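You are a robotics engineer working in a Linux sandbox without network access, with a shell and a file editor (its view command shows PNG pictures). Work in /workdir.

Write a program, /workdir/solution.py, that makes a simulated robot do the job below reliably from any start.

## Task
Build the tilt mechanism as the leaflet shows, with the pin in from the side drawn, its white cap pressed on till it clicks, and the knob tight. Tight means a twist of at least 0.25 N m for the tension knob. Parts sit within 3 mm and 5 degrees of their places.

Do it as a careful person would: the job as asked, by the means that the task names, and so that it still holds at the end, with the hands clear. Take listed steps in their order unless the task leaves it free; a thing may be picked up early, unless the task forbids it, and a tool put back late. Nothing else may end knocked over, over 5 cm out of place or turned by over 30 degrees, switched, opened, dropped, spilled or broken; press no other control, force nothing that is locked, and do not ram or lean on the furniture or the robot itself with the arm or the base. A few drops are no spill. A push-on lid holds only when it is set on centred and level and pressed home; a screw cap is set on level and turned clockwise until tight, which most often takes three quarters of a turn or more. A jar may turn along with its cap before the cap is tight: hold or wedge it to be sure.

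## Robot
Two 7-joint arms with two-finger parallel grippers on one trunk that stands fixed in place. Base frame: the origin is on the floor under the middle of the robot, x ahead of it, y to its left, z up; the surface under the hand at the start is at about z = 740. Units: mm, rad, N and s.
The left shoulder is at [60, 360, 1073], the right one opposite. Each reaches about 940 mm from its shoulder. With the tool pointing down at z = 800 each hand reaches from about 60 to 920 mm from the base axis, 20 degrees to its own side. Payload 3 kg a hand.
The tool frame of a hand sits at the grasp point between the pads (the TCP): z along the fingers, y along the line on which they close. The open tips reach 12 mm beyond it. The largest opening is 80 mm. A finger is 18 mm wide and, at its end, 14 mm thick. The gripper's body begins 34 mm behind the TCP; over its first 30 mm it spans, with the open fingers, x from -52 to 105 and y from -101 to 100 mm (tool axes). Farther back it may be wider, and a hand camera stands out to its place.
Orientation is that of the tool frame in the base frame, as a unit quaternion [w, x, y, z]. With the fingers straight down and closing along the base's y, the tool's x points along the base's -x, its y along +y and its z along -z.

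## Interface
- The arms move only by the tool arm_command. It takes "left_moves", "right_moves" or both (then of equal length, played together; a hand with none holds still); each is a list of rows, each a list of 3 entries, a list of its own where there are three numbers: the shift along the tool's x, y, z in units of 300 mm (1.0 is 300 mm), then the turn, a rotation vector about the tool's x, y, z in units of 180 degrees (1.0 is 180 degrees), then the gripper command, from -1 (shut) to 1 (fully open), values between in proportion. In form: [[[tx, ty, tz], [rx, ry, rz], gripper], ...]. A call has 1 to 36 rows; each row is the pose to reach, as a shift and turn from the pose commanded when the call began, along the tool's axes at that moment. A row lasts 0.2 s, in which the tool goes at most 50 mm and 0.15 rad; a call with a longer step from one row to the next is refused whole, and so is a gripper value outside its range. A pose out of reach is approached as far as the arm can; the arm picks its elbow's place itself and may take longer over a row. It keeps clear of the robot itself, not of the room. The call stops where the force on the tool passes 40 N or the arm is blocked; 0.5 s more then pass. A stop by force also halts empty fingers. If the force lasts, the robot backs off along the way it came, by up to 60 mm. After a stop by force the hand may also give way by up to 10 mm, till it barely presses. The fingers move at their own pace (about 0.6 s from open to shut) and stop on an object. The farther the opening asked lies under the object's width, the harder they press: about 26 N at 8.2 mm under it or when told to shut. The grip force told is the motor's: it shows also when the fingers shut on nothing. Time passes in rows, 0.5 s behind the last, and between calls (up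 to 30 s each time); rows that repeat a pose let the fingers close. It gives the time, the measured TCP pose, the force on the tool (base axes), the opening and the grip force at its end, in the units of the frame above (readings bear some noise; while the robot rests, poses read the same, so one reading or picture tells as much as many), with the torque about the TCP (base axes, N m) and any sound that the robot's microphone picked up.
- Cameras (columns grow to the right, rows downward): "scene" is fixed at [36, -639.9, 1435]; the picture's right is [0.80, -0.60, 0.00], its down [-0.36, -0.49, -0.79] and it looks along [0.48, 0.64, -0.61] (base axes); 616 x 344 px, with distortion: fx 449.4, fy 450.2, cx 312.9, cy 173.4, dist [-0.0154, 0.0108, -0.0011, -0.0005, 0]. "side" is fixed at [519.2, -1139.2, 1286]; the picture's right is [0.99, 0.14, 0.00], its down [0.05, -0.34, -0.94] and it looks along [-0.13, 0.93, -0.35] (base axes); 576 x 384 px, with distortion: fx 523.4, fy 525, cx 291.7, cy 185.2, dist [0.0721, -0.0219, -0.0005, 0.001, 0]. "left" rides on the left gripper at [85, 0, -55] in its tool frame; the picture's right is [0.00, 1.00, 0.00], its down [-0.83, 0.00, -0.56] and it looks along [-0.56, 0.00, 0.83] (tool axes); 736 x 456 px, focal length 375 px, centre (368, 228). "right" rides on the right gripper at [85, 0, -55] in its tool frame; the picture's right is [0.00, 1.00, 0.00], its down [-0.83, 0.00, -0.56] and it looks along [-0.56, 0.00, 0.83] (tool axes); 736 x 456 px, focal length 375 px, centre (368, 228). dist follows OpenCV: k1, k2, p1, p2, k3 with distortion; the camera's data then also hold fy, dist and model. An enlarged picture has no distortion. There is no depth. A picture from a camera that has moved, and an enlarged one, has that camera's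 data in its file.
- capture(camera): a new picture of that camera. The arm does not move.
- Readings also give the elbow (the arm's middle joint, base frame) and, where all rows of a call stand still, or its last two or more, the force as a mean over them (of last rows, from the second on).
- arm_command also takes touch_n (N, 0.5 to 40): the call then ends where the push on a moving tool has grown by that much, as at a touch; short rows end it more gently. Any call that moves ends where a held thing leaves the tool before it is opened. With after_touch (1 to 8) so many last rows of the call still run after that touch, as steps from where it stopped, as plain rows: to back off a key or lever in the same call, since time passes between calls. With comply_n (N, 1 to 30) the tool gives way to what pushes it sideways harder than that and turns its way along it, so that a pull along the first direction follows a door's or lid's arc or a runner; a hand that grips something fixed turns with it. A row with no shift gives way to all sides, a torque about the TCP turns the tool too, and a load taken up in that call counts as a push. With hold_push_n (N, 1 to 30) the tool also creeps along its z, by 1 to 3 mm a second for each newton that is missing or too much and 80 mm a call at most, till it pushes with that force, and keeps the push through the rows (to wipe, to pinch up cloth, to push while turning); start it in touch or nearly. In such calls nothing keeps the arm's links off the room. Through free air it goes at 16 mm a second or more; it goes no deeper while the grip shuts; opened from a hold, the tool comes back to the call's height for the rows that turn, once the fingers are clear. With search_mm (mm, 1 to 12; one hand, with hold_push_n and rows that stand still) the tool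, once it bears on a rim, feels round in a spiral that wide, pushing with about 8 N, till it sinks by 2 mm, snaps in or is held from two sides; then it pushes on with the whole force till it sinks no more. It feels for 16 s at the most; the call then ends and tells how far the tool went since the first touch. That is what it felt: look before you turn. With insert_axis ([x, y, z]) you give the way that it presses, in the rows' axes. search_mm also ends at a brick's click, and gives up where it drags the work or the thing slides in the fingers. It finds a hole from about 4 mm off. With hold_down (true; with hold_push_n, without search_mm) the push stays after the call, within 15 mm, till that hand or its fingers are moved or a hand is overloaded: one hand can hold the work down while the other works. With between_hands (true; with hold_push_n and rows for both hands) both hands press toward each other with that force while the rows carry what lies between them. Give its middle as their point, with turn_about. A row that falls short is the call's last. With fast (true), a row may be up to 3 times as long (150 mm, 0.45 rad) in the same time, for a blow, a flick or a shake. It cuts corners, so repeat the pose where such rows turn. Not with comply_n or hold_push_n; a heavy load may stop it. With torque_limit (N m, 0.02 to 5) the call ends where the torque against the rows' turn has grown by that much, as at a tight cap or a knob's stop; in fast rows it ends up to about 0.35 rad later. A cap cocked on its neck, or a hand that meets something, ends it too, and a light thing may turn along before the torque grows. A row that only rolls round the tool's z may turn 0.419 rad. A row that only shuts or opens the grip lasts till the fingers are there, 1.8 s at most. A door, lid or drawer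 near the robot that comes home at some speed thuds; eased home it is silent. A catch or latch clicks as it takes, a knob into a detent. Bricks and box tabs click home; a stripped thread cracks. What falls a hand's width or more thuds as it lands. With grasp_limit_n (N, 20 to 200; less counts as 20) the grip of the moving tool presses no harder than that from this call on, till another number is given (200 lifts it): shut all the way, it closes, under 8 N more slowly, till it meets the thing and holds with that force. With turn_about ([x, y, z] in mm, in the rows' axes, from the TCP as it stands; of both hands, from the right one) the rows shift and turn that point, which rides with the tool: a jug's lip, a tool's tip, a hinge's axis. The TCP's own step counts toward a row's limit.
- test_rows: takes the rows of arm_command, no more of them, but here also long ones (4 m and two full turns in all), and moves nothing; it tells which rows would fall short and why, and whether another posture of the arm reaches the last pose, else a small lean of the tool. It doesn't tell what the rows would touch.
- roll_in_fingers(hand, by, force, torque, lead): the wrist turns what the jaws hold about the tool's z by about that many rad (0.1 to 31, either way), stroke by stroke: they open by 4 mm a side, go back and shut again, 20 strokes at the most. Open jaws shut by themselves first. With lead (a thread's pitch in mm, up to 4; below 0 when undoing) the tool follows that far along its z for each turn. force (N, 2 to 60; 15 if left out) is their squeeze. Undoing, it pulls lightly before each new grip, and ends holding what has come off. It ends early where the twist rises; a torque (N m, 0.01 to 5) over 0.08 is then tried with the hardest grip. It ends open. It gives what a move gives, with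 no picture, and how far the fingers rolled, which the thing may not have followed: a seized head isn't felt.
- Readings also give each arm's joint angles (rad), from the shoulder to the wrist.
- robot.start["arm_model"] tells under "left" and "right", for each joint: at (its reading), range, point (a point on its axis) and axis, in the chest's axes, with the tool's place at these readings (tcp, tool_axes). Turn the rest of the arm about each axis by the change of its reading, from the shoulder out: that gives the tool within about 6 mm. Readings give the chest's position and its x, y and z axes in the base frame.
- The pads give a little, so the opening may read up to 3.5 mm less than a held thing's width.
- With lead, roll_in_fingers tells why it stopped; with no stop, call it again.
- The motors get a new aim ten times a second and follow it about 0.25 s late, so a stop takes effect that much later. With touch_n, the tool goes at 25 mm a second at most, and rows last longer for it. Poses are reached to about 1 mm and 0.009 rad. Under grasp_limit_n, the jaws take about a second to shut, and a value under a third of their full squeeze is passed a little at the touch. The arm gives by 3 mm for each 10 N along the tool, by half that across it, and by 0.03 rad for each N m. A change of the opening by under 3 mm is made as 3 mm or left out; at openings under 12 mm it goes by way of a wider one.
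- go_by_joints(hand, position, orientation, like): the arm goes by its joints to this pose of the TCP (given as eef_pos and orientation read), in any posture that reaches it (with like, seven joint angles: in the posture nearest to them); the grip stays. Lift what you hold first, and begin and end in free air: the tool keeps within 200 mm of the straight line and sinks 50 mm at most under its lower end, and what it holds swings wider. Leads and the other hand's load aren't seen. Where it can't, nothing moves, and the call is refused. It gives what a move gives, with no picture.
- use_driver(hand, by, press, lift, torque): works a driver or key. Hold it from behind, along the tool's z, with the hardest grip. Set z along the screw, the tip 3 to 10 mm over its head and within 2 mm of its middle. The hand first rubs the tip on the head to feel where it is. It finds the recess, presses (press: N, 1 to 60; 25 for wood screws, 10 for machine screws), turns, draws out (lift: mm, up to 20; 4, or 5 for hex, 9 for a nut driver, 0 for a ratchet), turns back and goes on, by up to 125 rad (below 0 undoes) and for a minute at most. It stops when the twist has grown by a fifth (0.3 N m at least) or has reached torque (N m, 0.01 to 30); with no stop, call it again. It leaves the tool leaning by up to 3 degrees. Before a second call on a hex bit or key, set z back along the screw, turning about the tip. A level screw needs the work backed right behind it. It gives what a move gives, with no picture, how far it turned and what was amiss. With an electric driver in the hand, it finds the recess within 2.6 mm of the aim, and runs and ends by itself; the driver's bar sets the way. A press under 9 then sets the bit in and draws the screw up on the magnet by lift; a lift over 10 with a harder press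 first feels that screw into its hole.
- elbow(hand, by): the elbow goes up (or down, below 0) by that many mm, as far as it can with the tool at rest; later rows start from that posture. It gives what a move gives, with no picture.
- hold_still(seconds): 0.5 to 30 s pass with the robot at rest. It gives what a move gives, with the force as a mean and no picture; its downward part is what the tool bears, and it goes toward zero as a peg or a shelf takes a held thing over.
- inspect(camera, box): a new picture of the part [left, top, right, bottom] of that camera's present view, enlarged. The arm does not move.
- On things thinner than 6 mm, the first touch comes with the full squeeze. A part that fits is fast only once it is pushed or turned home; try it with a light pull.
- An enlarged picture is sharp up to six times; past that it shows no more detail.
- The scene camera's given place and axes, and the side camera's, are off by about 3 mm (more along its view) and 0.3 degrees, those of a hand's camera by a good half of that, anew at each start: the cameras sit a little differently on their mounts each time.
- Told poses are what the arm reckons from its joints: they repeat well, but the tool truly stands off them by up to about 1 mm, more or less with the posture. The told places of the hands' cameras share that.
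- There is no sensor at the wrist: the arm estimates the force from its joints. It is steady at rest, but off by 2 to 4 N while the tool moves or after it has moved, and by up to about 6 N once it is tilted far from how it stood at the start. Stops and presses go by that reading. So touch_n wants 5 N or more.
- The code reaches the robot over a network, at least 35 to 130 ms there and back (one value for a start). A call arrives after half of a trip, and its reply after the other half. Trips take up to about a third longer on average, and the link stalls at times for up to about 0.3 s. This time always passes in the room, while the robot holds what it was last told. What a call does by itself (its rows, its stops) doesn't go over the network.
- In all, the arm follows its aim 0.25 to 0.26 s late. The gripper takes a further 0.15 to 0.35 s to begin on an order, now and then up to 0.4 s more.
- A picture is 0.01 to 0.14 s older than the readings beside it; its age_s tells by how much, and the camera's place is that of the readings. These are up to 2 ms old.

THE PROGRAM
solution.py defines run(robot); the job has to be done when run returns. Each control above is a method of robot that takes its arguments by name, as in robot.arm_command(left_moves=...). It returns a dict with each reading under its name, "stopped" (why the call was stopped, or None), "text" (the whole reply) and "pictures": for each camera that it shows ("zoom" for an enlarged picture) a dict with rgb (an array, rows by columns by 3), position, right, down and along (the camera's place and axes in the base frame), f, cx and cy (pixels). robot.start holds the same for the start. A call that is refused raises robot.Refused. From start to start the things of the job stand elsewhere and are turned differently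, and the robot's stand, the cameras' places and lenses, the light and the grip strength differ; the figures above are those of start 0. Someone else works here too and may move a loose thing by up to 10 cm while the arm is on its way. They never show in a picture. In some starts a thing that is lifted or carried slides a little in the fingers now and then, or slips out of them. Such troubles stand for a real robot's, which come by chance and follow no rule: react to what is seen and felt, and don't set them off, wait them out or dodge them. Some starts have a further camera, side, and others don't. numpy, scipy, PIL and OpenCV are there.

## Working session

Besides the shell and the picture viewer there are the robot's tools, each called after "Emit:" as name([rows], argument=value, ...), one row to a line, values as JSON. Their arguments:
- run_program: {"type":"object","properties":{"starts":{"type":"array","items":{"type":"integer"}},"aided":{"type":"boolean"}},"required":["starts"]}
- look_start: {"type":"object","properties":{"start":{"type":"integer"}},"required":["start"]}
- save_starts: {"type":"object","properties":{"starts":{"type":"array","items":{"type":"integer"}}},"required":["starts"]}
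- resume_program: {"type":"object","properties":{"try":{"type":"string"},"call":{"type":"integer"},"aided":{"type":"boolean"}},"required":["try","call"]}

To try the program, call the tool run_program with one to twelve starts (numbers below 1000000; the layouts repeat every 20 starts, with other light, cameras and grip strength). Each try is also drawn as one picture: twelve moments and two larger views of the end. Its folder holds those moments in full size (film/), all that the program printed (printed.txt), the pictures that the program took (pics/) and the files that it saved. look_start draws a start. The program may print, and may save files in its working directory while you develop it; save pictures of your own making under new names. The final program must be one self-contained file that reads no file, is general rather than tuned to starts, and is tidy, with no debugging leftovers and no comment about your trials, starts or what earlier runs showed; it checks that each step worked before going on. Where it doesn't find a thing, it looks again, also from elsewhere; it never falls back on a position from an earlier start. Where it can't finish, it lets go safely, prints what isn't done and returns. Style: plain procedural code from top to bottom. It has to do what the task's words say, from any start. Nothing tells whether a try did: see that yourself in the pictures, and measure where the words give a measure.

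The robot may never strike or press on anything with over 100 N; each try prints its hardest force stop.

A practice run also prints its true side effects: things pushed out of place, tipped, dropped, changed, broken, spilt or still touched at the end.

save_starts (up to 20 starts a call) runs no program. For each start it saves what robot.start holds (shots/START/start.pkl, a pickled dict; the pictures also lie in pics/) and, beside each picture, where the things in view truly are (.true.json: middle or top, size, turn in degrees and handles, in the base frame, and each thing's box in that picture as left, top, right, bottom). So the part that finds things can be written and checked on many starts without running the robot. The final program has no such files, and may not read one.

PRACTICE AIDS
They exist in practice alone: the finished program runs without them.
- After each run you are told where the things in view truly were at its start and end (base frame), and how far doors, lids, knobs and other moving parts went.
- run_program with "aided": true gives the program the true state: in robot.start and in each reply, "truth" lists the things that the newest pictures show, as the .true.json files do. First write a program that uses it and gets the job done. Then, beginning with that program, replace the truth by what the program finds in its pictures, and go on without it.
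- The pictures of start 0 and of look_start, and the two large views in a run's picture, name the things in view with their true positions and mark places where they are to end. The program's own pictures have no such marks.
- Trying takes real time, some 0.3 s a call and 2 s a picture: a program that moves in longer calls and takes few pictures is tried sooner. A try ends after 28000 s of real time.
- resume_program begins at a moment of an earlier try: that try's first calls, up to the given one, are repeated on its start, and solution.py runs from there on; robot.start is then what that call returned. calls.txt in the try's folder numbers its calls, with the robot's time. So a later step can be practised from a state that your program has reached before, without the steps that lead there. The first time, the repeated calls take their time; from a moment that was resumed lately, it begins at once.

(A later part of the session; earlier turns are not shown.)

Emit:
run_program(starts=[313,314,315,316,317,318,319,320,322,326,333,334])

```text
start 313: the program ran to its end; ended at 570 s after 374 calls; force stops 2, the hardest at 40 N; side effects: none; picture: runs/032_start313/film.png
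truly, at the start (base frame, mm): seat plate middle [582.0, -54.0, 791.0], turned -174.0 degrees; rubber stop middle [448.0, 98.0, 745.0], turned 24.0 degrees; rubber stop middle [620.0, 154.0, 745.0], turned 34.0 degrees; rocker housing middle [710.0, 261.0, 770.0], turned -64.0 degrees; pivot pin middle [595.0, 302.0, 770.0], turned 0.0 degrees; spring cup middle [680.0, -368.0, 745.0], turned 69.0 degrees; tilt spring middle [559.0, -275.0, 760.0], turned -160.0 degrees; spring cover middle [476.0, -309.0, 753.0], turned 140.0 degrees; pin cap middle [507.0, -190.0, 769.0], turned 180.0 degrees; tension knob middle [710.0, -269.0, 754.0], turned 119.0 degrees
truly, at the end (base frame, mm): seat plate middle [640.0, -9.0, 791.0], turned -90.0 degrees; rubber stop middle [719.0, -9.0, 752.0], turned 116.0 degrees; rubber stop middle [574.0, -8.0, 752.0], turned 32.0 degrees; rocker housing middle [646.0, -8.0, 787.0], turned -90.0 degrees; pivot pin middle [640.0, -7.0, 770.0], turned 0.0 degrees; spring cup middle [690.0, -9.0, 790.0], turned 99.0 degrees; tilt spring middle [690.0, -10.0, 808.0], turned -124.0 degrees; spring cover middle [690.0, -8.0, 817.0], turned 154.0 degrees; pin cap middle [640.0, -48.0, 770.0], turned 180.0 degrees; tension knob middle [690.0, -9.0, 845.0], turned -71.0 degrees
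placing the plate: the left hand was stopped: stopped in row 1 (left hand): the force on the tool passed its limit at 40 N (the readings are from after the stop); the commanded pose is now the measured one
the spring: the spring is not under the hand
The tilt mechanism is built.

start 314: the program ran to its end; ended at 617 s after 402 calls; force stops 4, the hardest at 49 N; side effects: none; picture: runs/032_start314/film.png
truly, at the start (base frame, mm): seat plate middle [617.0, 80.0, 791.0], turned 178.0 degrees; rubber stop middle [685.0, 421.0, 745.0], turned -162.0 degrees; rubber stop middle [439.0, 247.0, 745.0], turned 146.0 degrees; rocker housing middle [708.0, 265.0, 770.0], turned -106.0 degrees; pivot pin middle [595.0, 352.0, 770.0], turned 0.0 degrees; spring cup middle [570.0, -182.0, 745.0], turned 170.0 degrees; tilt spring middle [458.0, -298.0, 760.0], turned 46.0 degrees; spring cover middle [758.0, -148.0, 753.0], turned 22.0 degrees; pin cap middle [507.0, -140.0, 769.0], turned 180.0 degrees; tension knob middle [582.0, -296.0, 754.0], turned -150.0 degrees
truly, at the end (base frame, mm): seat plate middle [635.0, 41.0, 791.0], turned -90.0 degrees; rubber stop middle [569.0, 42.0, 752.0], turned 168.0 degrees; rubber stop middle [713.0, 40.0, 752.0], turned -155.0 degrees; rocker housing middle [640.0, 42.0, 787.0], turned -90.0 degrees; pivot pin middle [635.0, 42.0, 770.0], turned 0.0 degrees; spring cup middle [684.0, 41.0, 790.0], turned 139.0 degrees; tilt spring middle [684.0, 41.0, 808.0], turned 69.0 degrees; spring cover middle [684.0, 41.0, 817.0], turned 36.0 degrees; pin cap middle [634.0, 1.0, 770.0], turned 180.0 degrees; tension knob middle [685.0, 41.0, 845.0], turned -10.0 degrees
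placing the plate: something is in the way of the plate
the pin: the left hand was stopped on its way: stopped in row 4 (left hand): the force on the tool passed its limit at 40 N (the readings are from after the stop); the commanded pose is now the measured one
the pin: the left hand was stopped on its way: stopped in row 3 (left hand): the force on the tool passed its limit at 49 N (the readings are from after the stop); the commanded pose is now the measured one
the pin: the left hand was stopped on its way: stopped in row 3 (left hand): the force on the tool passed its limit at 40 N (the readings are from after the stop); the commanded pose is now the measured one
the pin: the pin has slipped out of the fingers
The tilt mechanism is built.

start 315: the program ran to its end; ended at 561 s after 358 calls; force stops 0; side effects: none; picture: runs/032_start315/film.png
truly, at the start (base frame, mm): seat plate middle [609.0, -99.0, 790.0], turned -88.0 degrees; rubber stop middle [481.0, 330.0, 745.0], turned 54.0 degrees; rubber stop middle [711.0, 337.0, 745.0], turned -24.0 degrees; rocker housing middle [433.0, 207.0, 770.0], turned -24.0 degrees; pivot pin middle [544.0, 352.0, 770.0], turned 0.0 degrees; spring cup middle [428.0, -301.0, 745.0], turned 161.0 degrees; tilt spring middle [396.0, -156.0, 760.0], turned -42.0 degrees; spring cover middle [680.0, -250.0, 753.0], turned 26.0 degrees; pin cap middle [457.0, -140.0, 769.0], turned 180.0 degrees; tension knob middle [506.0, -296.0, 754.0], turned 176.0 degrees; leaflet middle [875.0, 73.0, 873.0], turned -103.0 degrees
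truly, at the end (base frame, mm): seat plate middle [590.0, 44.0, 791.0], turned -90.0 degrees; rubber stop middle [524.0, 44.0, 752.0], turned -52.0 degrees; rubber stop middle [669.0, 44.0, 752.0], turned 49.0 degrees; rocker housing middle [596.0, 45.0, 787.0], turned -90.0 degrees; pivot pin middle [589.0, 45.0, 770.0], turned 1.0 degrees; spring cup middle [639.0, 45.0, 790.0], turned -169.0 degrees; tilt spring middle [640.0, 44.0, 808.0], turned -19.0 degrees; spring cover middle [640.0, 44.0, 817.0], turned 41.0 degrees; pin cap middle [590.0, 4.0, 770.0], turned -179.0 degrees; tension knob middle [640.0, 44.0, 845.0], turned -13.0 degrees
The tilt mechanism is built.

start 316: the program ran to its end; ended at 579 s after 355 calls; force stops 0; side effects: none; picture: runs/032_start316/film.png
truly, at the start (base frame, mm): seat plate middle [640.0, -105.0, 791.0], turned 172.0 degrees; rubber stop middle [518.0, -62.0, 745.0], turned -173.0 degrees; rubber stop middle [726.0, 79.0, 745.0], turned -10.0 degrees; rocker housing middle [737.0, 198.0, 770.0], turned 13.0 degrees; pivot pin middle [645.0, 252.0, 770.0], turned 0.0 degrees; spring cup middle [612.0, -351.0, 745.0], turned 90.0 degrees; tilt spring middle [496.0, -360.0, 760.0], turned 141.0 degrees; spring cover middle [849.0, -380.0, 753.0], turned -69.0 degrees; pin cap middle [557.0, -240.0, 769.0], turned 180.0 degrees; tension knob middle [793.0, -224.0, 754.0], turned 159.0 degrees
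truly, at the end (base frame, mm): seat plate middle [649.0, -29.0, 791.0], turned -90.0 degrees; rubber stop middle [728.0, -29.0, 752.0], turned 172.0 degrees; rubber stop middle [583.0, -28.0, 752.0], turned -10.0 degrees; rocker housing middle [655.0, -29.0, 787.0], turned -90.0 degrees; pivot pin middle [649.0, -27.0, 770.0], turned 0.0 degrees; spring cup middle [699.0, -29.0, 790.0], turned 119.0 degrees; tilt spring middle [699.0, -30.0, 808.0], turned 164.0 degrees; spring cover middle [699.0, -29.0, 817.0], turned -41.0 degrees; pin cap middle [649.0, -68.0, 770.0], turned -180.0 degrees; tension knob middle [699.0, -29.0, 845.0], turned -14.0 degrees
The tilt mechanism is built.

start 317: the program ran to its end; ended at 567 s after 367 calls; force stops 0; side effects: none; picture: runs/032_start317/film.png
truly, at the start (base frame, mm): seat plate middle [591.0, 142.0, 791.0], turned -178.0 degrees; rubber stop middle [495.0, 381.0, 745.0], turned 14.0 degrees; rubber stop middle [724.0, 396.0, 745.0], turned 51.0 degrees; rocker housing middle [636.0, 291.0, 770.0], turned -91.0 degrees; pivot pin middle [595.0, 402.0, 770.0], turned 0.0 degrees; spring cup middle [606.0, -145.0, 745.0], turned -138.0 degrees; tilt spring middle [759.0, -154.0, 760.0], turned 19.0 degrees; spring cover middle [482.0, -236.0, 753.0], turned 155.0 degrees; pin cap middle [507.0, -90.0, 769.0], turned 180.0 degrees; tension knob middle [451.0, 17.0, 754.0], turned 82.0 degrees
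truly, at the end (base frame, mm): seat plate middle [609.0, 72.0, 791.0], turned -90.0 degrees; rubber stop middle [688.0, 72.0, 752.0], turned 45.0 degrees; rubber stop middle [542.0, 72.0, 752.0], turned 21.0 degrees; rocker housing middle [616.0, 72.0, 787.0], turned -90.0 degrees; pivot pin middle [609.0, 74.0, 770.0], turned 0.0 degrees; spring cup middle [658.0, 72.0, 790.0], turned -138.0 degrees; tilt spring middle [659.0, 72.0, 808.0], turned 30.0 degrees; spring cover middle [659.0, 72.0, 817.0], turned 170.0 degrees; pin cap middle [609.0, 34.0, 770.0], turned -180.0 degrees; tension knob middle [659.0, 72.0, 845.0], turned -123.0 degrees
the housing: the housing has slipped out of the fingers
The tilt mechanism is built.

start 318: the program ran to its end; ended at 526 s after 344 calls; force stops 0; side effects: none; picture: runs/032_start318/film.png
truly, at the start (base frame, mm): seat plate middle [635.0, 117.0, 791.0], turned 90.0 degrees; rubber stop middle [614.0, -2.0, 745.0], turned 148.0 degrees; rubber stop middle [650.0, 344.0, 745.0], turned 145.0 degrees; rocker housing middle [743.0, 402.0, 770.0], turned -9.0 degrees; pivot pin middle [595.0, 452.0, 770.0], turned 0.0 degrees; spring cup middle [643.0, -133.0, 745.0], turned 148.0 degrees; tilt spring middle [466.0, 6.0, 760.0], turned -159.0 degrees; spring cover middle [746.0, -159.0, 753.0], turned -75.0 degrees; pin cap middle [507.0, -40.0, 769.0], turned 180.0 degrees; tension knob middle [546.0, -174.0, 754.0], turned -85.0 degrees
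truly, at the end (base frame, mm): seat plate middle [574.0, 124.0, 791.0], turned -90.0 degrees; rubber stop middle [508.0, 124.0, 752.0], turned 118.0 degrees; rubber stop middle [653.0, 123.0, 752.0], turned 173.0 degrees; rocker housing middle [580.0, 124.0, 787.0], turned -90.0 degrees; pivot pin middle [574.0, 125.0, 770.0], turned 0.0 degrees; spring cup middle [625.0, 124.0, 790.0], turned 164.0 degrees; tilt spring middle [625.0, 123.0, 808.0], turned -164.0 degrees; spring cover middle [625.0, 124.0, 817.0], turned -46.0 degrees; pin cap middle [574.0, 84.0, 770.0], turned 180.0 degrees; tension knob middle [624.0, 124.0, 845.0], turned 63.0 degrees
The tilt mechanism is built.

start 319: the program ran to its end; ended at 562 s after 362 calls; force stops 0; side effects: none; picture: runs/032_start319/film.png
truly, at the start (base frame, mm): seat plate middle [655.0, 209.0, 791.0], turned -136.0 degrees; rubber stop middle [746.0, 504.0, 745.0], turned -25.0 degrees; rubber stop middle [705.0, 394.0, 745.0], turned 30.0 degrees; rocker housing middle [473.0, 226.0, 770.0], turned 174.0 degrees; pivot pin middle [595.0, 452.0, 770.0], turned 0.0 degrees; spring cup middle [523.0, -158.0, 745.0], turned 123.0 degrees; tilt spring middle [591.0, -65.0, 760.0], turned -50.0 degrees; spring cover middle [754.0, -216.0, 753.0], turned 17.0 degrees; pin cap middle [507.0, -40.0, 769.0], turned 180.0 degrees; tension knob middle [656.0, -66.0, 754.0], turned 3.0 degrees
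truly, at the end (base frame, mm): seat plate middle [615.0, 80.0, 791.0], turned -90.0 degrees; rubber stop middle [549.0, 81.0, 752.0], turned -69.0 degrees; rubber stop middle [695.0, 78.0, 752.0], turned 90.0 degrees; rocker housing middle [621.0, 80.0, 787.0], turned -91.0 degrees; pivot pin middle [615.0, 81.0, 770.0], turned 0.0 degrees; spring cup middle [665.0, 79.0, 790.0], turned 122.0 degrees; tilt spring middle [665.0, 78.0, 808.0], turned -11.0 degrees; spring cover middle [666.0, 79.0, 817.0], turned 30.0 degrees; pin cap middle [615.0, 40.0, 770.0], turned 180.0 degrees; tension knob middle [665.0, 79.0, 845.0], turned 106.0 degrees
The tilt mechanism is built.

start 320: the program ran to its end; ended at 621 s after 384 calls; force stops 0; side effects: none; picture: runs/032_start320/film.png
truly, at the start (base frame, mm): seat plate middle [492.0, 1.0, 791.0], turned -99.0 degrees; rubber stop middle [307.0, -68.0, 745.0], turned 96.0 degrees; rubber stop middle [265.0, 106.0, 745.0], turned 160.0 degrees; rocker housing middle [405.0, 204.0, 770.0], turned 107.0 degrees; pivot pin middle [444.0, 352.0, 770.0], turned 0.0 degrees; spring cup middle [405.0, -213.0, 745.0], turned 73.0 degrees; tilt spring middle [482.0, -213.0, 760.0], turned 103.0 degrees; spring cover middle [559.0, -184.0, 753.0], turned -147.0 degrees; pin cap middle [357.0, -140.0, 769.0], turned 180.0 degrees; tension knob middle [453.0, -303.0, 754.0], turned 151.0 degrees; leaflet middle [733.0, 52.0, 873.0], turned -90.0 degrees; folding rule middle [845.0, 460.0, 757.0], turned -80.0 degrees
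truly, at the end (base frame, mm): seat plate middle [489.0, 40.0, 791.0], turned -89.0 degrees; rubber stop middle [424.0, 40.0, 752.0], turned 110.0 degrees; rubber stop middle [569.0, 40.0, 752.0], turned -111.0 degrees; rocker housing middle [495.0, 40.0, 787.0], turned -89.0 degrees; pivot pin middle [489.0, 41.0, 770.0], turned 1.0 degrees; spring cup middle [539.0, 40.0, 790.0], turned 89.0 degrees; tilt spring middle [540.0, 40.0, 808.0], turned 132.0 degrees; spring cover middle [539.0, 40.0, 817.0], turned -132.0 degrees; pin cap middle [490.0, 0.0, 770.0], turned -179.0 degrees; tension knob middle [539.0, 40.0, 845.0], turned -69.0 degrees; masking tape middle [825.0, -390.0, 752.0], turned -90.0 degrees; folding rule middle [845.0, 460.0, 757.0], turned -80.0 degrees
The tilt mechanism is built.

start 322: the program ran to its end; ended at 575 s after 368 calls; force stops 0; side effects: none; picture: runs/032_start322/film.png
truly, at the start (base frame, mm): seat plate middle [726.0, 155.0, 791.0], turned 139.0 degrees; rubber stop middle [497.0, 99.0, 745.0], turned -119.0 degrees; rubber stop middle [481.0, 187.0, 745.0], turned 85.0 degrees; rocker housing middle [532.0, 461.0, 770.0], turned 89.0 degrees; pivot pin middle [645.0, 452.0, 770.0], turned 0.0 degrees; spring cup middle [588.0, -168.0, 745.0], turned 51.0 degrees; tilt spring middle [660.0, -127.0, 760.0], turned 156.0 degrees; spring cover middle [772.0, -203.0, 753.0], turned 126.0 degrees; pin cap middle [557.0, -40.0, 769.0], turned 180.0 degrees; tension knob middle [750.0, -59.0, 754.0], turned 34.0 degrees; stool leg middle [510.0, -727.0, 760.0], turned 90.0 degrees; stool leg middle [578.0, -727.0, 760.0], turned 90.0 degrees; stool leg middle [646.0, -727.0, 760.0],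 turned 90.0 degrees
truly, at the end (base frame, mm): seat plate middle [634.0, 78.0, 791.0], turned -91.0 degrees; rubber stop middle [568.0, 79.0, 752.0], turned -165.0 degrees; rubber stop middle [714.0, 77.0, 752.0], turned 161.0 degrees; rocker housing middle [640.0, 78.0, 787.0], turned -91.0 degrees; pivot pin middle [634.0, 79.0, 770.0], turned -1.0 degrees; spring cup middle [684.0, 78.0, 790.0], turned 66.0 degrees; tilt spring middle [684.0, 77.0, 808.0], turned 159.0 degrees; spring cover middle [684.0, 78.0, 817.0], turned 140.0 degrees; pin cap middle [633.0, 39.0, 770.0], turned 179.0 degrees; tension knob middle [684.0, 78.0, 845.0], turned 169.0 degrees
The tilt mechanism is built.

start 326: the program ran to its end; ended at 645 s after 428 calls; force stops 1, the hardest at 40 N; side effects: none; picture: runs/032_start326/film.png
truly, at the start (base frame, mm): seat plate middle [421.0, -87.0, 791.0], turned -122.0 degrees; rubber stop middle [531.0, 292.0, 745.0], turned -7.0 degrees; rubber stop middle [372.0, 166.0, 745.0], turned -29.0 degrees; rocker housing middle [495.0, 132.0, 770.0], turned -105.0 degrees; pivot pin middle [445.0, 252.0, 770.0], turned 0.0 degrees; spring cup middle [509.0, -306.0, 745.0], turned -158.0 degrees; tilt spring middle [310.0, -278.0, 760.0], turned 174.0 degrees; spring cover middle [602.0, -219.0, 753.0], turned -93.0 degrees; pin cap middle [357.0, -240.0, 769.0], turned 180.0 degrees; tension knob middle [497.0, -385.0, 754.0], turned -140.0 degrees; leaflet middle [782.0, -44.0, 873.0], turned -102.0 degrees
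truly, at the end (base frame, mm): seat plate middle [490.0, -62.0, 791.0], turned -91.0 degrees; rubber stop middle [569.0, -63.0, 752.0], turned 50.0 degrees; rubber stop middle [424.0, -60.0, 752.0], turned 29.0 degrees; rocker housing middle [497.0, -62.0, 787.0], turned -92.0 degrees; pivot pin middle [491.0, -60.0, 770.0], turned 0.0 degrees; spring cup middle [541.0, -62.0, 790.0], turned -130.0 degrees; tilt spring middle [541.0, -62.0, 808.0], turned -170.0 degrees; spring cover middle [541.0, -62.0, 817.0], turned -80.0 degrees; pin cap middle [490.0, -100.0, 770.0], turned 179.0 degrees; tension knob middle [540.0, -62.0, 845.0], turned -37.0 degrees; masking tape middle [825.0, -490.0, 752.0], turned -90.0 degrees; folding rule middle [845.0, 360.0, 757.0], turned -80.0 degrees
The tilt mechanism is built.

start 333: the program ran to its end; ended at 635 s after 410 calls; force stops 0; side effects: none; picture: runs/032_start333/film.png
truly, at the start (base frame, mm): seat plate middle [582.0, -53.0, 791.0], turned -174.0 degrees; rubber stop middle [448.0, 99.0, 745.0], turned 24.0 degrees; rubber stop middle [620.0, 154.0, 745.0], turned 34.0 degrees; rocker housing middle [710.0, 261.0, 770.0], turned -64.0 degrees; pivot pin middle [594.0, 302.0, 770.0], turned 0.0 degrees; spring cup middle [681.0, -368.0, 745.0], turned 69.0 degrees; tilt spring middle [559.0, -275.0, 760.0], turned -160.0 degrees; spring cover middle [476.0, -309.0, 753.0], turned 141.0 degrees; pin cap middle [507.0, -190.0, 769.0], turned 180.0 degrees; tension knob middle [710.0, -269.0, 754.0], turned 119.0 degrees
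truly, at the end (base frame, mm): seat plate middle [641.0, -7.0, 791.0], turned -91.0 degrees; rubber stop middle [720.0, -9.0, 752.0], turned 117.0 degrees; rubber stop middle [575.0, -5.0, 752.0], turned 3.0 degrees; rocker housing middle [647.0, -6.0, 787.0], turned -92.0 degrees; pivot pin middle [641.0, -6.0, 770.0], turned -2.0 degrees; spring cup middle [691.0, -8.0, 790.0], turned 97.0 degrees; tilt spring middle [691.0, -8.0, 808.0], turned -140.0 degrees; spring cover middle [691.0, -8.0, 817.0], turned 153.0 degrees; pin cap middle [640.0, -46.0, 770.0], turned 178.0 degrees; tension knob middle [691.0, -8.0, 845.0], turned -96.0 degrees
the knob: the knob has slipped out of the fingers
The tilt mechanism is built.

start 334: the program ran to its end; ended at 558 s after 371 calls; force stops 0; side effects: none; picture: runs/032_start334/film.png
truly, at the start (base frame, mm): seat plate middle [617.0, 80.0, 791.0], turned 178.0 degrees; rubber stop middle [685.0, 421.0, 745.0], turned -162.0 degrees; rubber stop middle [439.0, 247.0, 745.0], turned 146.0 degrees; rocker housing middle [708.0, 265.0, 770.0], turned -106.0 degrees; pivot pin middle [595.0, 352.0, 770.0], turned 0.0 degrees; spring cup middle [570.0, -182.0, 745.0], turned 170.0 degrees; tilt spring middle [458.0, -298.0, 760.0], turned 46.0 degrees; spring cover middle [758.0, -148.0, 753.0], turned 22.0 degrees; pin cap middle [507.0, -140.0, 769.0], turned 180.0 degrees; tension knob middle [582.0, -296.0, 754.0], turned -150.0 degrees
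truly, at the end (base frame, mm): seat plate middle [637.0, 31.0, 791.0], turned -90.0 degrees; rubber stop middle [571.0, 31.0, 752.0], turned 168.0 degrees; rubber stop middle [716.0, 31.0, 752.0], turned -154.0 degrees; rocker housing middle [643.0, 32.0, 787.0], turned -90.0 degrees; pivot pin middle [637.0, 32.0, 770.0], turned 0.0 degrees; spring cup middle [687.0, 31.0, 790.0], turned 140.0 degrees; tilt spring middle [687.0, 31.0, 808.0], turned 67.0 degrees; spring cover middle [687.0, 32.0, 817.0], turned 36.0 degrees; pin cap middle [637.0, -9.0, 770.0], turned -180.0 degrees; tension knob middle [687.0, 31.0, 845.0], turned -21.0 degrees
The tilt mechanism is built.
```

```bash
cd /workdir && python kl.py 032_start314 "===== placing" 0 40 | cut -c1-160; echo ...; python kl.py 032_start314 "===== the pin" 0 50 | cut -c1-160
```

```text
===== placing the plate after call 28
 plan plate left ready cost 1.27 [616.83 81.22 742.94] up [-0. 0. 1.] gap 20.0 tilt -0.00 last None
 [29 t=22] r 6 [540.4 -340. 1049.5] yaw -0 F [0.3 1. 1.7] Mz 0.05 o 80.0 g 0.1 
 [30 t=25] l 13 [617.6 95.9 866.9] yaw -92 F [0.4 -1.9 1.4] Mz -0.18 o 80.0 g 0.0 
 see 015 l plate 0.81 0.81/871 0.61/924 at [615.38 80.35 742.84] yaw -92.0 
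 plan plate left ready cost 0.83 [615.38 80.35 742.84] up [-0. 0. 1.] gap 20.0 tilt -0.00 last None
 [33 t=27] l 2 [617.5 96.2 866.3] yaw -92 F [1.5 -0.3 1. ] Mz -0.17 o 74.1 g 0.0 G200 
 [34 t=30] l 4 [616. 95.6 803.9] yaw -92 F [0.8 -1.6 1.3] Mz -0.14 o 74.1 g 0.0 T12 
 see 016 l plate 0.92 at [615.62 80.18 743.34] yaw -92.0 
 [36 t=32] l 3 [615.5 94.5 776.1] yaw -92 F [2. -2.6 0.5] Mz -0.17 o 74.1 g 0.0 T8 
 [37 t=33] l 2 [616. 94.8 776.4] yaw -92 F [2.1 -1.9 0.6] Mz -0.15 o 63.9 g 0.0 G200 
 [38 t=35] l 2 [616. 95.3 776.3] yaw -92 F [2.2 -2. 1.3] Mz 0.01 o 60.1 g 21.3 G20 
 [39 t=36] l 2 [615.7 95.4 776.3] yaw -92 F [4. -2.2 1.9] Mz -0.11 o 59.8 g 20.8 G200 
 [40 t=37] l 1 [614.6 95.8 791.9] yaw -92 F [-0.6 -1.7 -9.6] Mz -0.12 o 60.1 g 20.5 
 [41 t=40] l 13 [618.6 38.4 798.8] yaw 0 F [1.7 -1.7 -7. ] Mz -0.04 o 59.8 g 20.8 
 see 017 l plate 0.82 at [632.11 38.3 762.57] yaw -0.3 
 see 018 l plate 0.83 0.83/572 0.83/572 0.83/572 at [631.96 38.32 762.52] yaw -0.3 
 see 019 l plate 0.80 at [629.38 38.51 760.38] yaw -0.2 
 [45 t=46] l 1 [617.3 40.8 798.2] yaw 0 F [0.1 -1. -8.2] Mz -0.12 o 60.1 g 21.5 T12 
 [46 t=48] l 9 [617.1 40.6 791.8] yaw 0 F [1.6 0.2 -10.1] Mz -0.09 o 60.1 g 20.5 T8 stopped in row 5 (left hand): TOUCH
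 [47 t=49] l 4 [616.5 40.3 851.4] yaw 0 F [0.1 -1. -8.5] Mz -0.07 o 60.1 g 21.1 
!!!!! SETBACK something is in the way of the plate
 [49 t=51] r 2 [540. -340.5 1049.3] yaw -0 F [0.4 0.5 2.1] Mz 0.01 o 80.0 g 0.0 G200 
 [50 t=52] r 2 [540.1 -340.5 1049.3] yaw -0 F [0.2 0.6 2.1] Mz 0.01 o 80.0 g 0.0 G200 
 [51 t=54] l 4 [617.9 40. 798.7] yaw 0 F [1. -0.2 -8. ] Mz 0.01 o 60.1 g 20.8 
 see 020 l plate 0.40 at [631.72 39.64 760.62] yaw 0.6 
 see 021 l plate 0.88 0.88/608 0.87/608 0.87/608 at [628.71 39.66 757.51] yaw 0.4 
 see 022 l plate 0.88 up [-0.14 -0. 0.99] at [628.33 39.67 757.49] yaw 0.4 
 [55 t=60] l 2 [616.5 39.7 799.6] yaw -0 F [1.1 -1. -8. ] Mz -0.04 o 60.1 g 20.8 T12 
 [56 t=63] l 8 [616.8 40.1 783.5] yaw -0 F [0.7 0.3 -5.5] Mz 0.0 o 59.8 g 20.7 T8 stopped in row 8 (left hand): TOUCH
 [57 t=64] l 2 [617. 40. 783.6] yaw 0 F [1.8 -0.5 -1.5] Mz -0.04 o 71.9 g 0.1 G200 
 [58 t=66] l 3 [617.1 40.1 838.9] yaw -0 F [0.8 -0.9 1.2] Mz 0.01 o 71.9 g 0.1 
 see 023 l plate 0.89 at [633.64 39.59 742.67] yaw -0.2 
===== the first rubber stop after call 59
 plan stop left ready cost 4.53 [437.85 246.02 739.93] up [0. 0. 1.] gap 20.0 tilt 0.18 last None
 [60 t=68] l 1 [617.3 40.5 866. ] yaw -0 F [1.5 -0.3 -0.7] Mz -0.05 o 80.0 g 0.1 
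 [61 t=70] l 9 [437. 245.5 866.1] yaw -60 F [0.4 -1.8 1.1] Mz -0.21 o 80.0 g 0.0 
 see 024 l stop 0.91 at [438.02 247.08 740.14] yaw -0.0 
 plan stop left ready cost 4.58 [438.02 247.08 740.14] up [0. 0. 1.] gap 20.0 tilt 0.18 last None
 [64 t=72] l 2 [437.1 245.3 865.9] yaw -60 F [0.1 -1.6 1.1] Mz -0.22 o 38.1 g 0.0 G200 
...
===== the pin after call 137
 plan pin left ready cost 2.57 [593.85 380.54 767.89] up [-0. 0. 1.] gap 20.0 tilt -0.33 last None
 [138 t=164] l 11 [594. 394.4 866.8] yaw -90 F [0.5 -3. -1.9] Mz -0.15 o 80.0 g 0.1 
 see 048 l pin 0.88 0.88/308 0.41/311 at [593.91 380.05 769.54] yaw -90.2 
 see 049 l pin 0.61 0.61/56 0.31/109 at [449.64 -331.96 766.57] yaw -103.5 
 see 050 l cap 0.49 0.49/100 0.42/113 0.35/138 at [606.77 317.43 767.43] yaw 1.8 
 plan pin left ready cost 2.51 [593.91 380.05 769.54] up [-0. 0. 1.] gap 20.0 tilt -0.33 last None
 [143 t=167] l 2 [594. 394.7 867. ] yaw -90 F [0.5 -2.4 -1.4] Mz -0.13 o 31.9 g 0.0 G200 
 [144 t=170] l 4 [594.5 393.8 801.7] yaw -90 F [0.9 -2.8 1.2] Mz -0.07 o 31.9 g 0.1 T12 
 see 051 l pin 0.87 at [593.91 380.4 770.02] yaw -90.3 
 [146 t=172] l 2 [594.5 393.9 801.8] yaw -90 F [0.5 -2.7 1.3] Mz -0.05 o 22.0 g 0.0 G200 
 [147 t=174] l 3 [594.4 393.8 773.6] yaw -90 F [1.1 -2.7 2.3] Mz 0.02 o 22.0 g 0.1 T8 
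 [148 t=175] l 2 [594.4 393.9 773.7] yaw -90 F [1.2 -2.7 2.1] Mz 0.01 o 22.0 g 0.0 G200 
 [149 t=176] l 2 [594.8 394. 773.9] yaw -90 F [3.5 -3.1 1.2] Mz 0.04 o 17.1 g 21.0 G20 
 [150 t=178] l 11 [595.2 364.8 775.1] yaw -90 F [1.6 0.7 0.5] Mz -0.05 o 16.1 g 20.9 stopped in row 4 (left hand): FORCE STOP
!!!!! SETBACK the left hand was stopped on its way: stopped in row 4 (left hand): FORCE STOP
 [151 t=178] r 2 [539.5 -340.2 1049.3] yaw -0 F [0.6 0. 2. ] Mz -0.03 o 80.0 g 0.0 G200 
 [152 t=180] r 2 [539.5 -340.3 1049.3] yaw -0 F [0.6 0. 2. ] Mz -0.01 o 80.0 g 0.1 G200 
 [153 t=181] l 10 [595.3 364. 774.9] yaw -89 F [-0.7 0.3 1.5] Mz -0.13 o 16.1 g 21.2 stopped in row 3 (left hand): FORCE STOP
!!!!! SETBACK the left hand was stopped on its way: stopped in row 3 (left hand): FORCE STOP
 [154 t=182] r 2 [539.3 -340.6 1049.6] yaw -0 F [1. -1. 1.9] Mz 0.03 o 80.0 g 0.1 G200 
 [155 t=183] r 2 [539.3 -340.6 1049.5] yaw -0 F [0.8 -0.9 1.9] Mz 0.01 o 80.0 g 0.0 G200 
 [156 t=184] l 10 [595.4 363.7 774.9] yaw -88 F [-0.5 0.6 1.7] Mz -0.14 o 16.1 g 21.1 stopped in row 3 (left hand): FORCE STOP
!!!!! SETBACK the left hand was stopped on its way: stopped in row 3 (left hand): FORCE STOP
 [157 t=185] r 2 [539.3 -340.3 1049.4] yaw -0 F [0.3 -0.8 2.4] Mz 0.05 o 80.0 g 0.0 G200 
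 [158 t=186] r 2 [539.3 -340.3 1049.4] yaw -0 F [0.3 -0.9 2.5] Mz 0.04 o 80.0 g 0.0 G200 
 [159 t=187] l 10 [595.1 359.2 775.2] yaw -88 F [-8.9 -1.9 0.8] Mz -0.32 o 7.4 g 21.3 stopped in row 3 (left hand): FORCE STOP
!!!!! SETBACK the pin has slipped out of the fingers
 [160 t=188] l 2 [594.9 359.2 775.2] yaw -88 F [-0.2 -1.7 -0.1] Mz -0.03 o 11.2 g 0.0 G200 
 [161 t=189] l 3 [597. 359.8 867.4] yaw -87 F [1.5 -2.9 0.1] Mz -0.11 o 11.2 g 0.0 
 [162 t=191] l 2 [597.1 359.8 867.3] yaw -87 F [1.4 -3.1 0.1] Mz -0.1 o 79.7 g 0.1 G200 
 [163 t=192] r 2 [539. -340.5 1049.4] yaw -0 F [0.7 -0.3 1.3] Mz 0.13 o 80.0 g 0.1 G200 
 [164 t=194] r 2 [539. -340.5 1049.4] yaw -0 F [0.8 -0.3 1.3] Mz 0.12 o 80.0 g 0.1 G200 
 [165 t=195] l 5 [597.1 360. 1060.1] yaw -87 F [1.3 -2.4 0. ] Mz -0.1 o 79.7 g 0.0 
 [165 t=195] r 5 [539. -341. 1059.3] yaw -0 F [0.1 -0.3 0.9] Mz -0.04 o 80.0 g 0.1 
 [166 t=198] l 13 [619.7 189.3 1059.2] yaw -0 F [-1. -0.9 1.6] Mz -0.1 o 79.7 g 0.1 
 [166 t=198] r 13 [619.5 -190.8 1059.8] yaw -0 F [-1.6 -1.5 2.6] Mz -0.18 o 80.0 g 0.1 
 see 052 l pin 0.72 0.72/320 0.36/306 at [594.08 378.41 768.14] yaw -89.1 
 plan pin left ready cost 2.80 [594.08 378.41 768.14] up [0. 0. 1.] gap 20.0 tilt -0.33 last None
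 [170 t=201] r 5 [540.1 -340.2 1050.1] yaw 0 F [-0.7 0.6 1. ] Mz -0.1 o 80.0 g 0.1 
 [171 t=204] l 14 [594.3 392. 866.1] yaw -90 F [1.4 -1.2 -0.1] Mz -0.14 o 79.7 g 0.0 
 [172 t=206] l 3 [594.1 392.8 949.9] yaw -89 F [-1.3 -0.2 -0.3] Mz 0.01 o 79.7 g 0.1 
 [173 t=208] l go_by_joints [594.3 392.9 950.3] yaw -89 F [0.3 -0.2 -2.1] Mz -0.1 o 79.7 g 0.0 
 [174 t=210] l 5 [593.9 393.1 865.5] yaw -89 F [-0.2 -2. -0.1] Mz -0.01 o 79.7 g 0.0 
 see 053 l pin 0.87 0.87/308 0.44/311 at [593.83 378.12 769.44] yaw -89.3 
 see 054 l pin 0.36 0.36/115 0.26/96 at [427.81 -416.18 769.11] yaw 77.3 
 see 055 l cap 0.28 0.28/96 0.27/103 0.23/97 at [441.69 -355.78 767.5 ] yaw 91.8 
 plan pin left ready cost 2.50 [593.83 378.12 769.44] up [0. 0. 1.] gap 20.0 tilt -0.33 last None
 [179 t=213] l 2 [593.8 392.9 865.8] yaw -89 F [-0.1 -2.1 0. ] Mz -0.01 o 32.2 g 0.0 G200 
 [180 t=216] l 4 [593.4 392.5 801.1] yaw -89 F [0.8 -0.8 0.3] Mz -0.03 o 32.2 g 0.2 T12 
```

```bash
cd /workdir && python kl.py 032_start313 "===== placing" 0 32 | cut -c1-150; echo ...;  python kl.py 032_start326 "===== finding" 0 2000 | grep -B6 -A3 "FORCE STOP" | cut -c1-150
```

```text
===== placing the plate after call 30
 plan plate left ready cost 1.55 [582.85 -53.79 742.91] up [0. 0. 1.] gap 20.0 tilt -0.00 last None
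 [31 t=20] r 7 [539.1 -387.8 1049.8] yaw 0 F [1.1 -0.9 -1.1] Mz -0.07 o 80.0 g 0.2 
 [32 t=23] l 12 [582. -39.2 866.4] yaw -84 F [-0.3 -2.3 0.1] Mz 0.16 o 80.0 g 0.0 
 see 017 l plate 0.83 0.83/879 0.63/932 at [581.67 -54.59 742.82] yaw -84.1 
 see 018 l knob 0.23 0.23/332 0.21/335 0.21/328 at [702.67 -255.2 738.94] yaw 27.8 
 plan plate left ready cost 1.00 [581.67 -54.59 742.82] up [0. 0. 1.] gap 20.0 tilt -0.00 last None
 [36 t=26] l 2 [582. -39. 866.4] yaw -84 F [-1.2 -2.3 -1. ] Mz 0.33 o 74.0 g 0.0 G200 
 [37 t=29] l 4 [580.6 -39.7 803.9] yaw -84 F [0.7 -0.2 -0.1] Mz 0.3 o 74.0 g 0.0 T12 
 see 019 l plate 0.90 at [581.85 -53.62 743.05] yaw -84.2 
 [39 t=31] l 3 [580.5 -39.1 775.5] yaw -84 F [-0.2 -2.1 -1.2] Mz 0.34 o 74.0 g 0.1 T8 
 [40 t=32] l 2 [580.5 -39. 775.5] yaw -84 F [-0.2 -2.2 -1.1] Mz 0.34 o 64.0 g 0.1 G200 
 [41 t=33] l 2 [580.6 -39. 775.6] yaw -84 F [-0.3 -2.3 -1.3] Mz 0.47 o 60.0 g 18.9 G20 
 [42 t=35] l 2 [580.4 -38.4 775.7] yaw -84 F [-4.9 5.1 5.4] Mz 0.35 o 60.0 g 36.9 G200 stopped in row 2 (left hand): FORCE STOP
 [43 t=36] l 1 [582. -37.2 777.5] yaw -84 F [3.6 -0.7 -1.3] Mz 0.17 o 60.0 g 36.8 stopped in row 1 (left hand): FORCE STOP
!!!!! SETBACK the left hand was stopped: stopped in row 1 (left hand): FORCE STOP
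 [44 t=37] l 1 [579.9 -38.7 794.3] yaw -84 F [-1.7 -1. -11.4] Mz 0.24 o 60.0 g 37.3 
 [45 t=38] r 2 [540. -387.6 1049.9] yaw 0 F [0.9 0.6 -0.5] Mz 0.04 o 80.0 g 0.1 G200 
 [46 t=39] r 2 [540. -387.6 1049.9] yaw 0 F [0.9 0.6 -0.4] Mz 0.04 o 80.0 g 0.1 G200 
 [47 t=42] l 12 [624.1 -8.9 794.2] yaw -0 F [0.7 -2. -9.7] Mz 0.17 o 60.0 g 37.3 
 see 020 l plate 0.80 at [638.96 -8.54 761.5 ] yaw -0.1 
 [49 t=43] l 1 [623.9 -8.4 794.4] yaw -0 F [1.3 -2. -10. ] Mz 0.19 o 60.0 g 37.1 T12 
 [50 t=45] l 9 [624.8 -8.7 776. ] yaw 0 F [0.5 -1.5 -7.8] Mz 0.23 o 60.0 g 36.7 T8 
 [51 t=47] l 2 [624.8 -8.5 776.4] yaw 0 F [1.7 -1. -2.1] Mz 0.26 o 72.0 g 0.0 G200 
 [52 t=48] l 3 [624.2 -8.4 830.5] yaw 0 F [-0.2 -1.8 -2.9] Mz 0.25 o 72.0 g 0.1 
 see 021 l plate 0.85 at [639.97 -8.34 742.6 ] yaw 0.4 
===== the first rubber stop after call 53
 plan stop left ready cost 5.04 [447.7 97.72 739.42] up [0. 0. 1.] gap 20.0 tilt 0.18 last None
 [54 t=50] l 1 [624.1 -9. 865.4] yaw 0 F [0.4 -1.4 -0.4] Mz 0.16 o 80.0 g 0.0 
 [55 t=53] l 11 [448. 97.5 865.8] yaw -75 F [1.6 -2.4 -1.3] Mz 0.29 o 80.0 g 0.0 
 see 022 l stop 0.91 at [447.35 98.9 739.78] yaw -0.0 
 plan stop left ready cost 5.12 [447.35 98.9 739.78] up [0. 0. 1.] gap 20.0 tilt 0.18 last None
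...
 [60 t=61] l 2 [408.2 -79. 775.9] yaw -32 F [0.6 -1.3 0.7] Mz 0.32 o 60.0 g 18.4 G20 
 [61 t=63] l 2 [408.2 -78.9 775.9] yaw -32 F [2.6 -2.1 0.9] Mz 0.16 o 60.0 g 37.1 G200 
 [62 t=64] l 1 [407.7 -78.6 793.7] yaw -32 F [0.8 -1.1 -9.9] Mz 0.1 o 60.0 g 36.7 
 [63 t=65] l 5 [474.2 -62. 794.8] yaw -0 F [-1.3 -1.5 -8.2] Mz 0.15 o 60.0 g 37.1 
 see 031 l plate 0.83 at [488.79 -62.44 761.9 ] yaw -0.5 
 [65 t=66] l 1 [474.2 -61.9 795.2] yaw 0 F [-0.9 -1.4 -8. ] Mz 0.13 o 60.0 g 37.2 T12 
 [66 t=69] l 9 [474.8 -62.4 776.1] yaw 0 F [-0.2 -0.5 -8. ] Mz 0.07 o 60.0 g 36.7 T8 stopped in row 9 (left hand): FORCE STOP
 [67 t=70] l 2 [474.8 -62.3 776.1] yaw -0 F [-0.9 0.2 -0.8] Mz 0.11 o 72.0 g 0.0 G200 
 [68 t=71] l 3 [474.4 -61.8 831.9] yaw -0 F [0.9 -0.4 0.9] Mz 0.07 o 72.0 g 0.1 
 see 032 l plate 0.84 at [489.12 -62.28 743.21] yaw -0.2 
```

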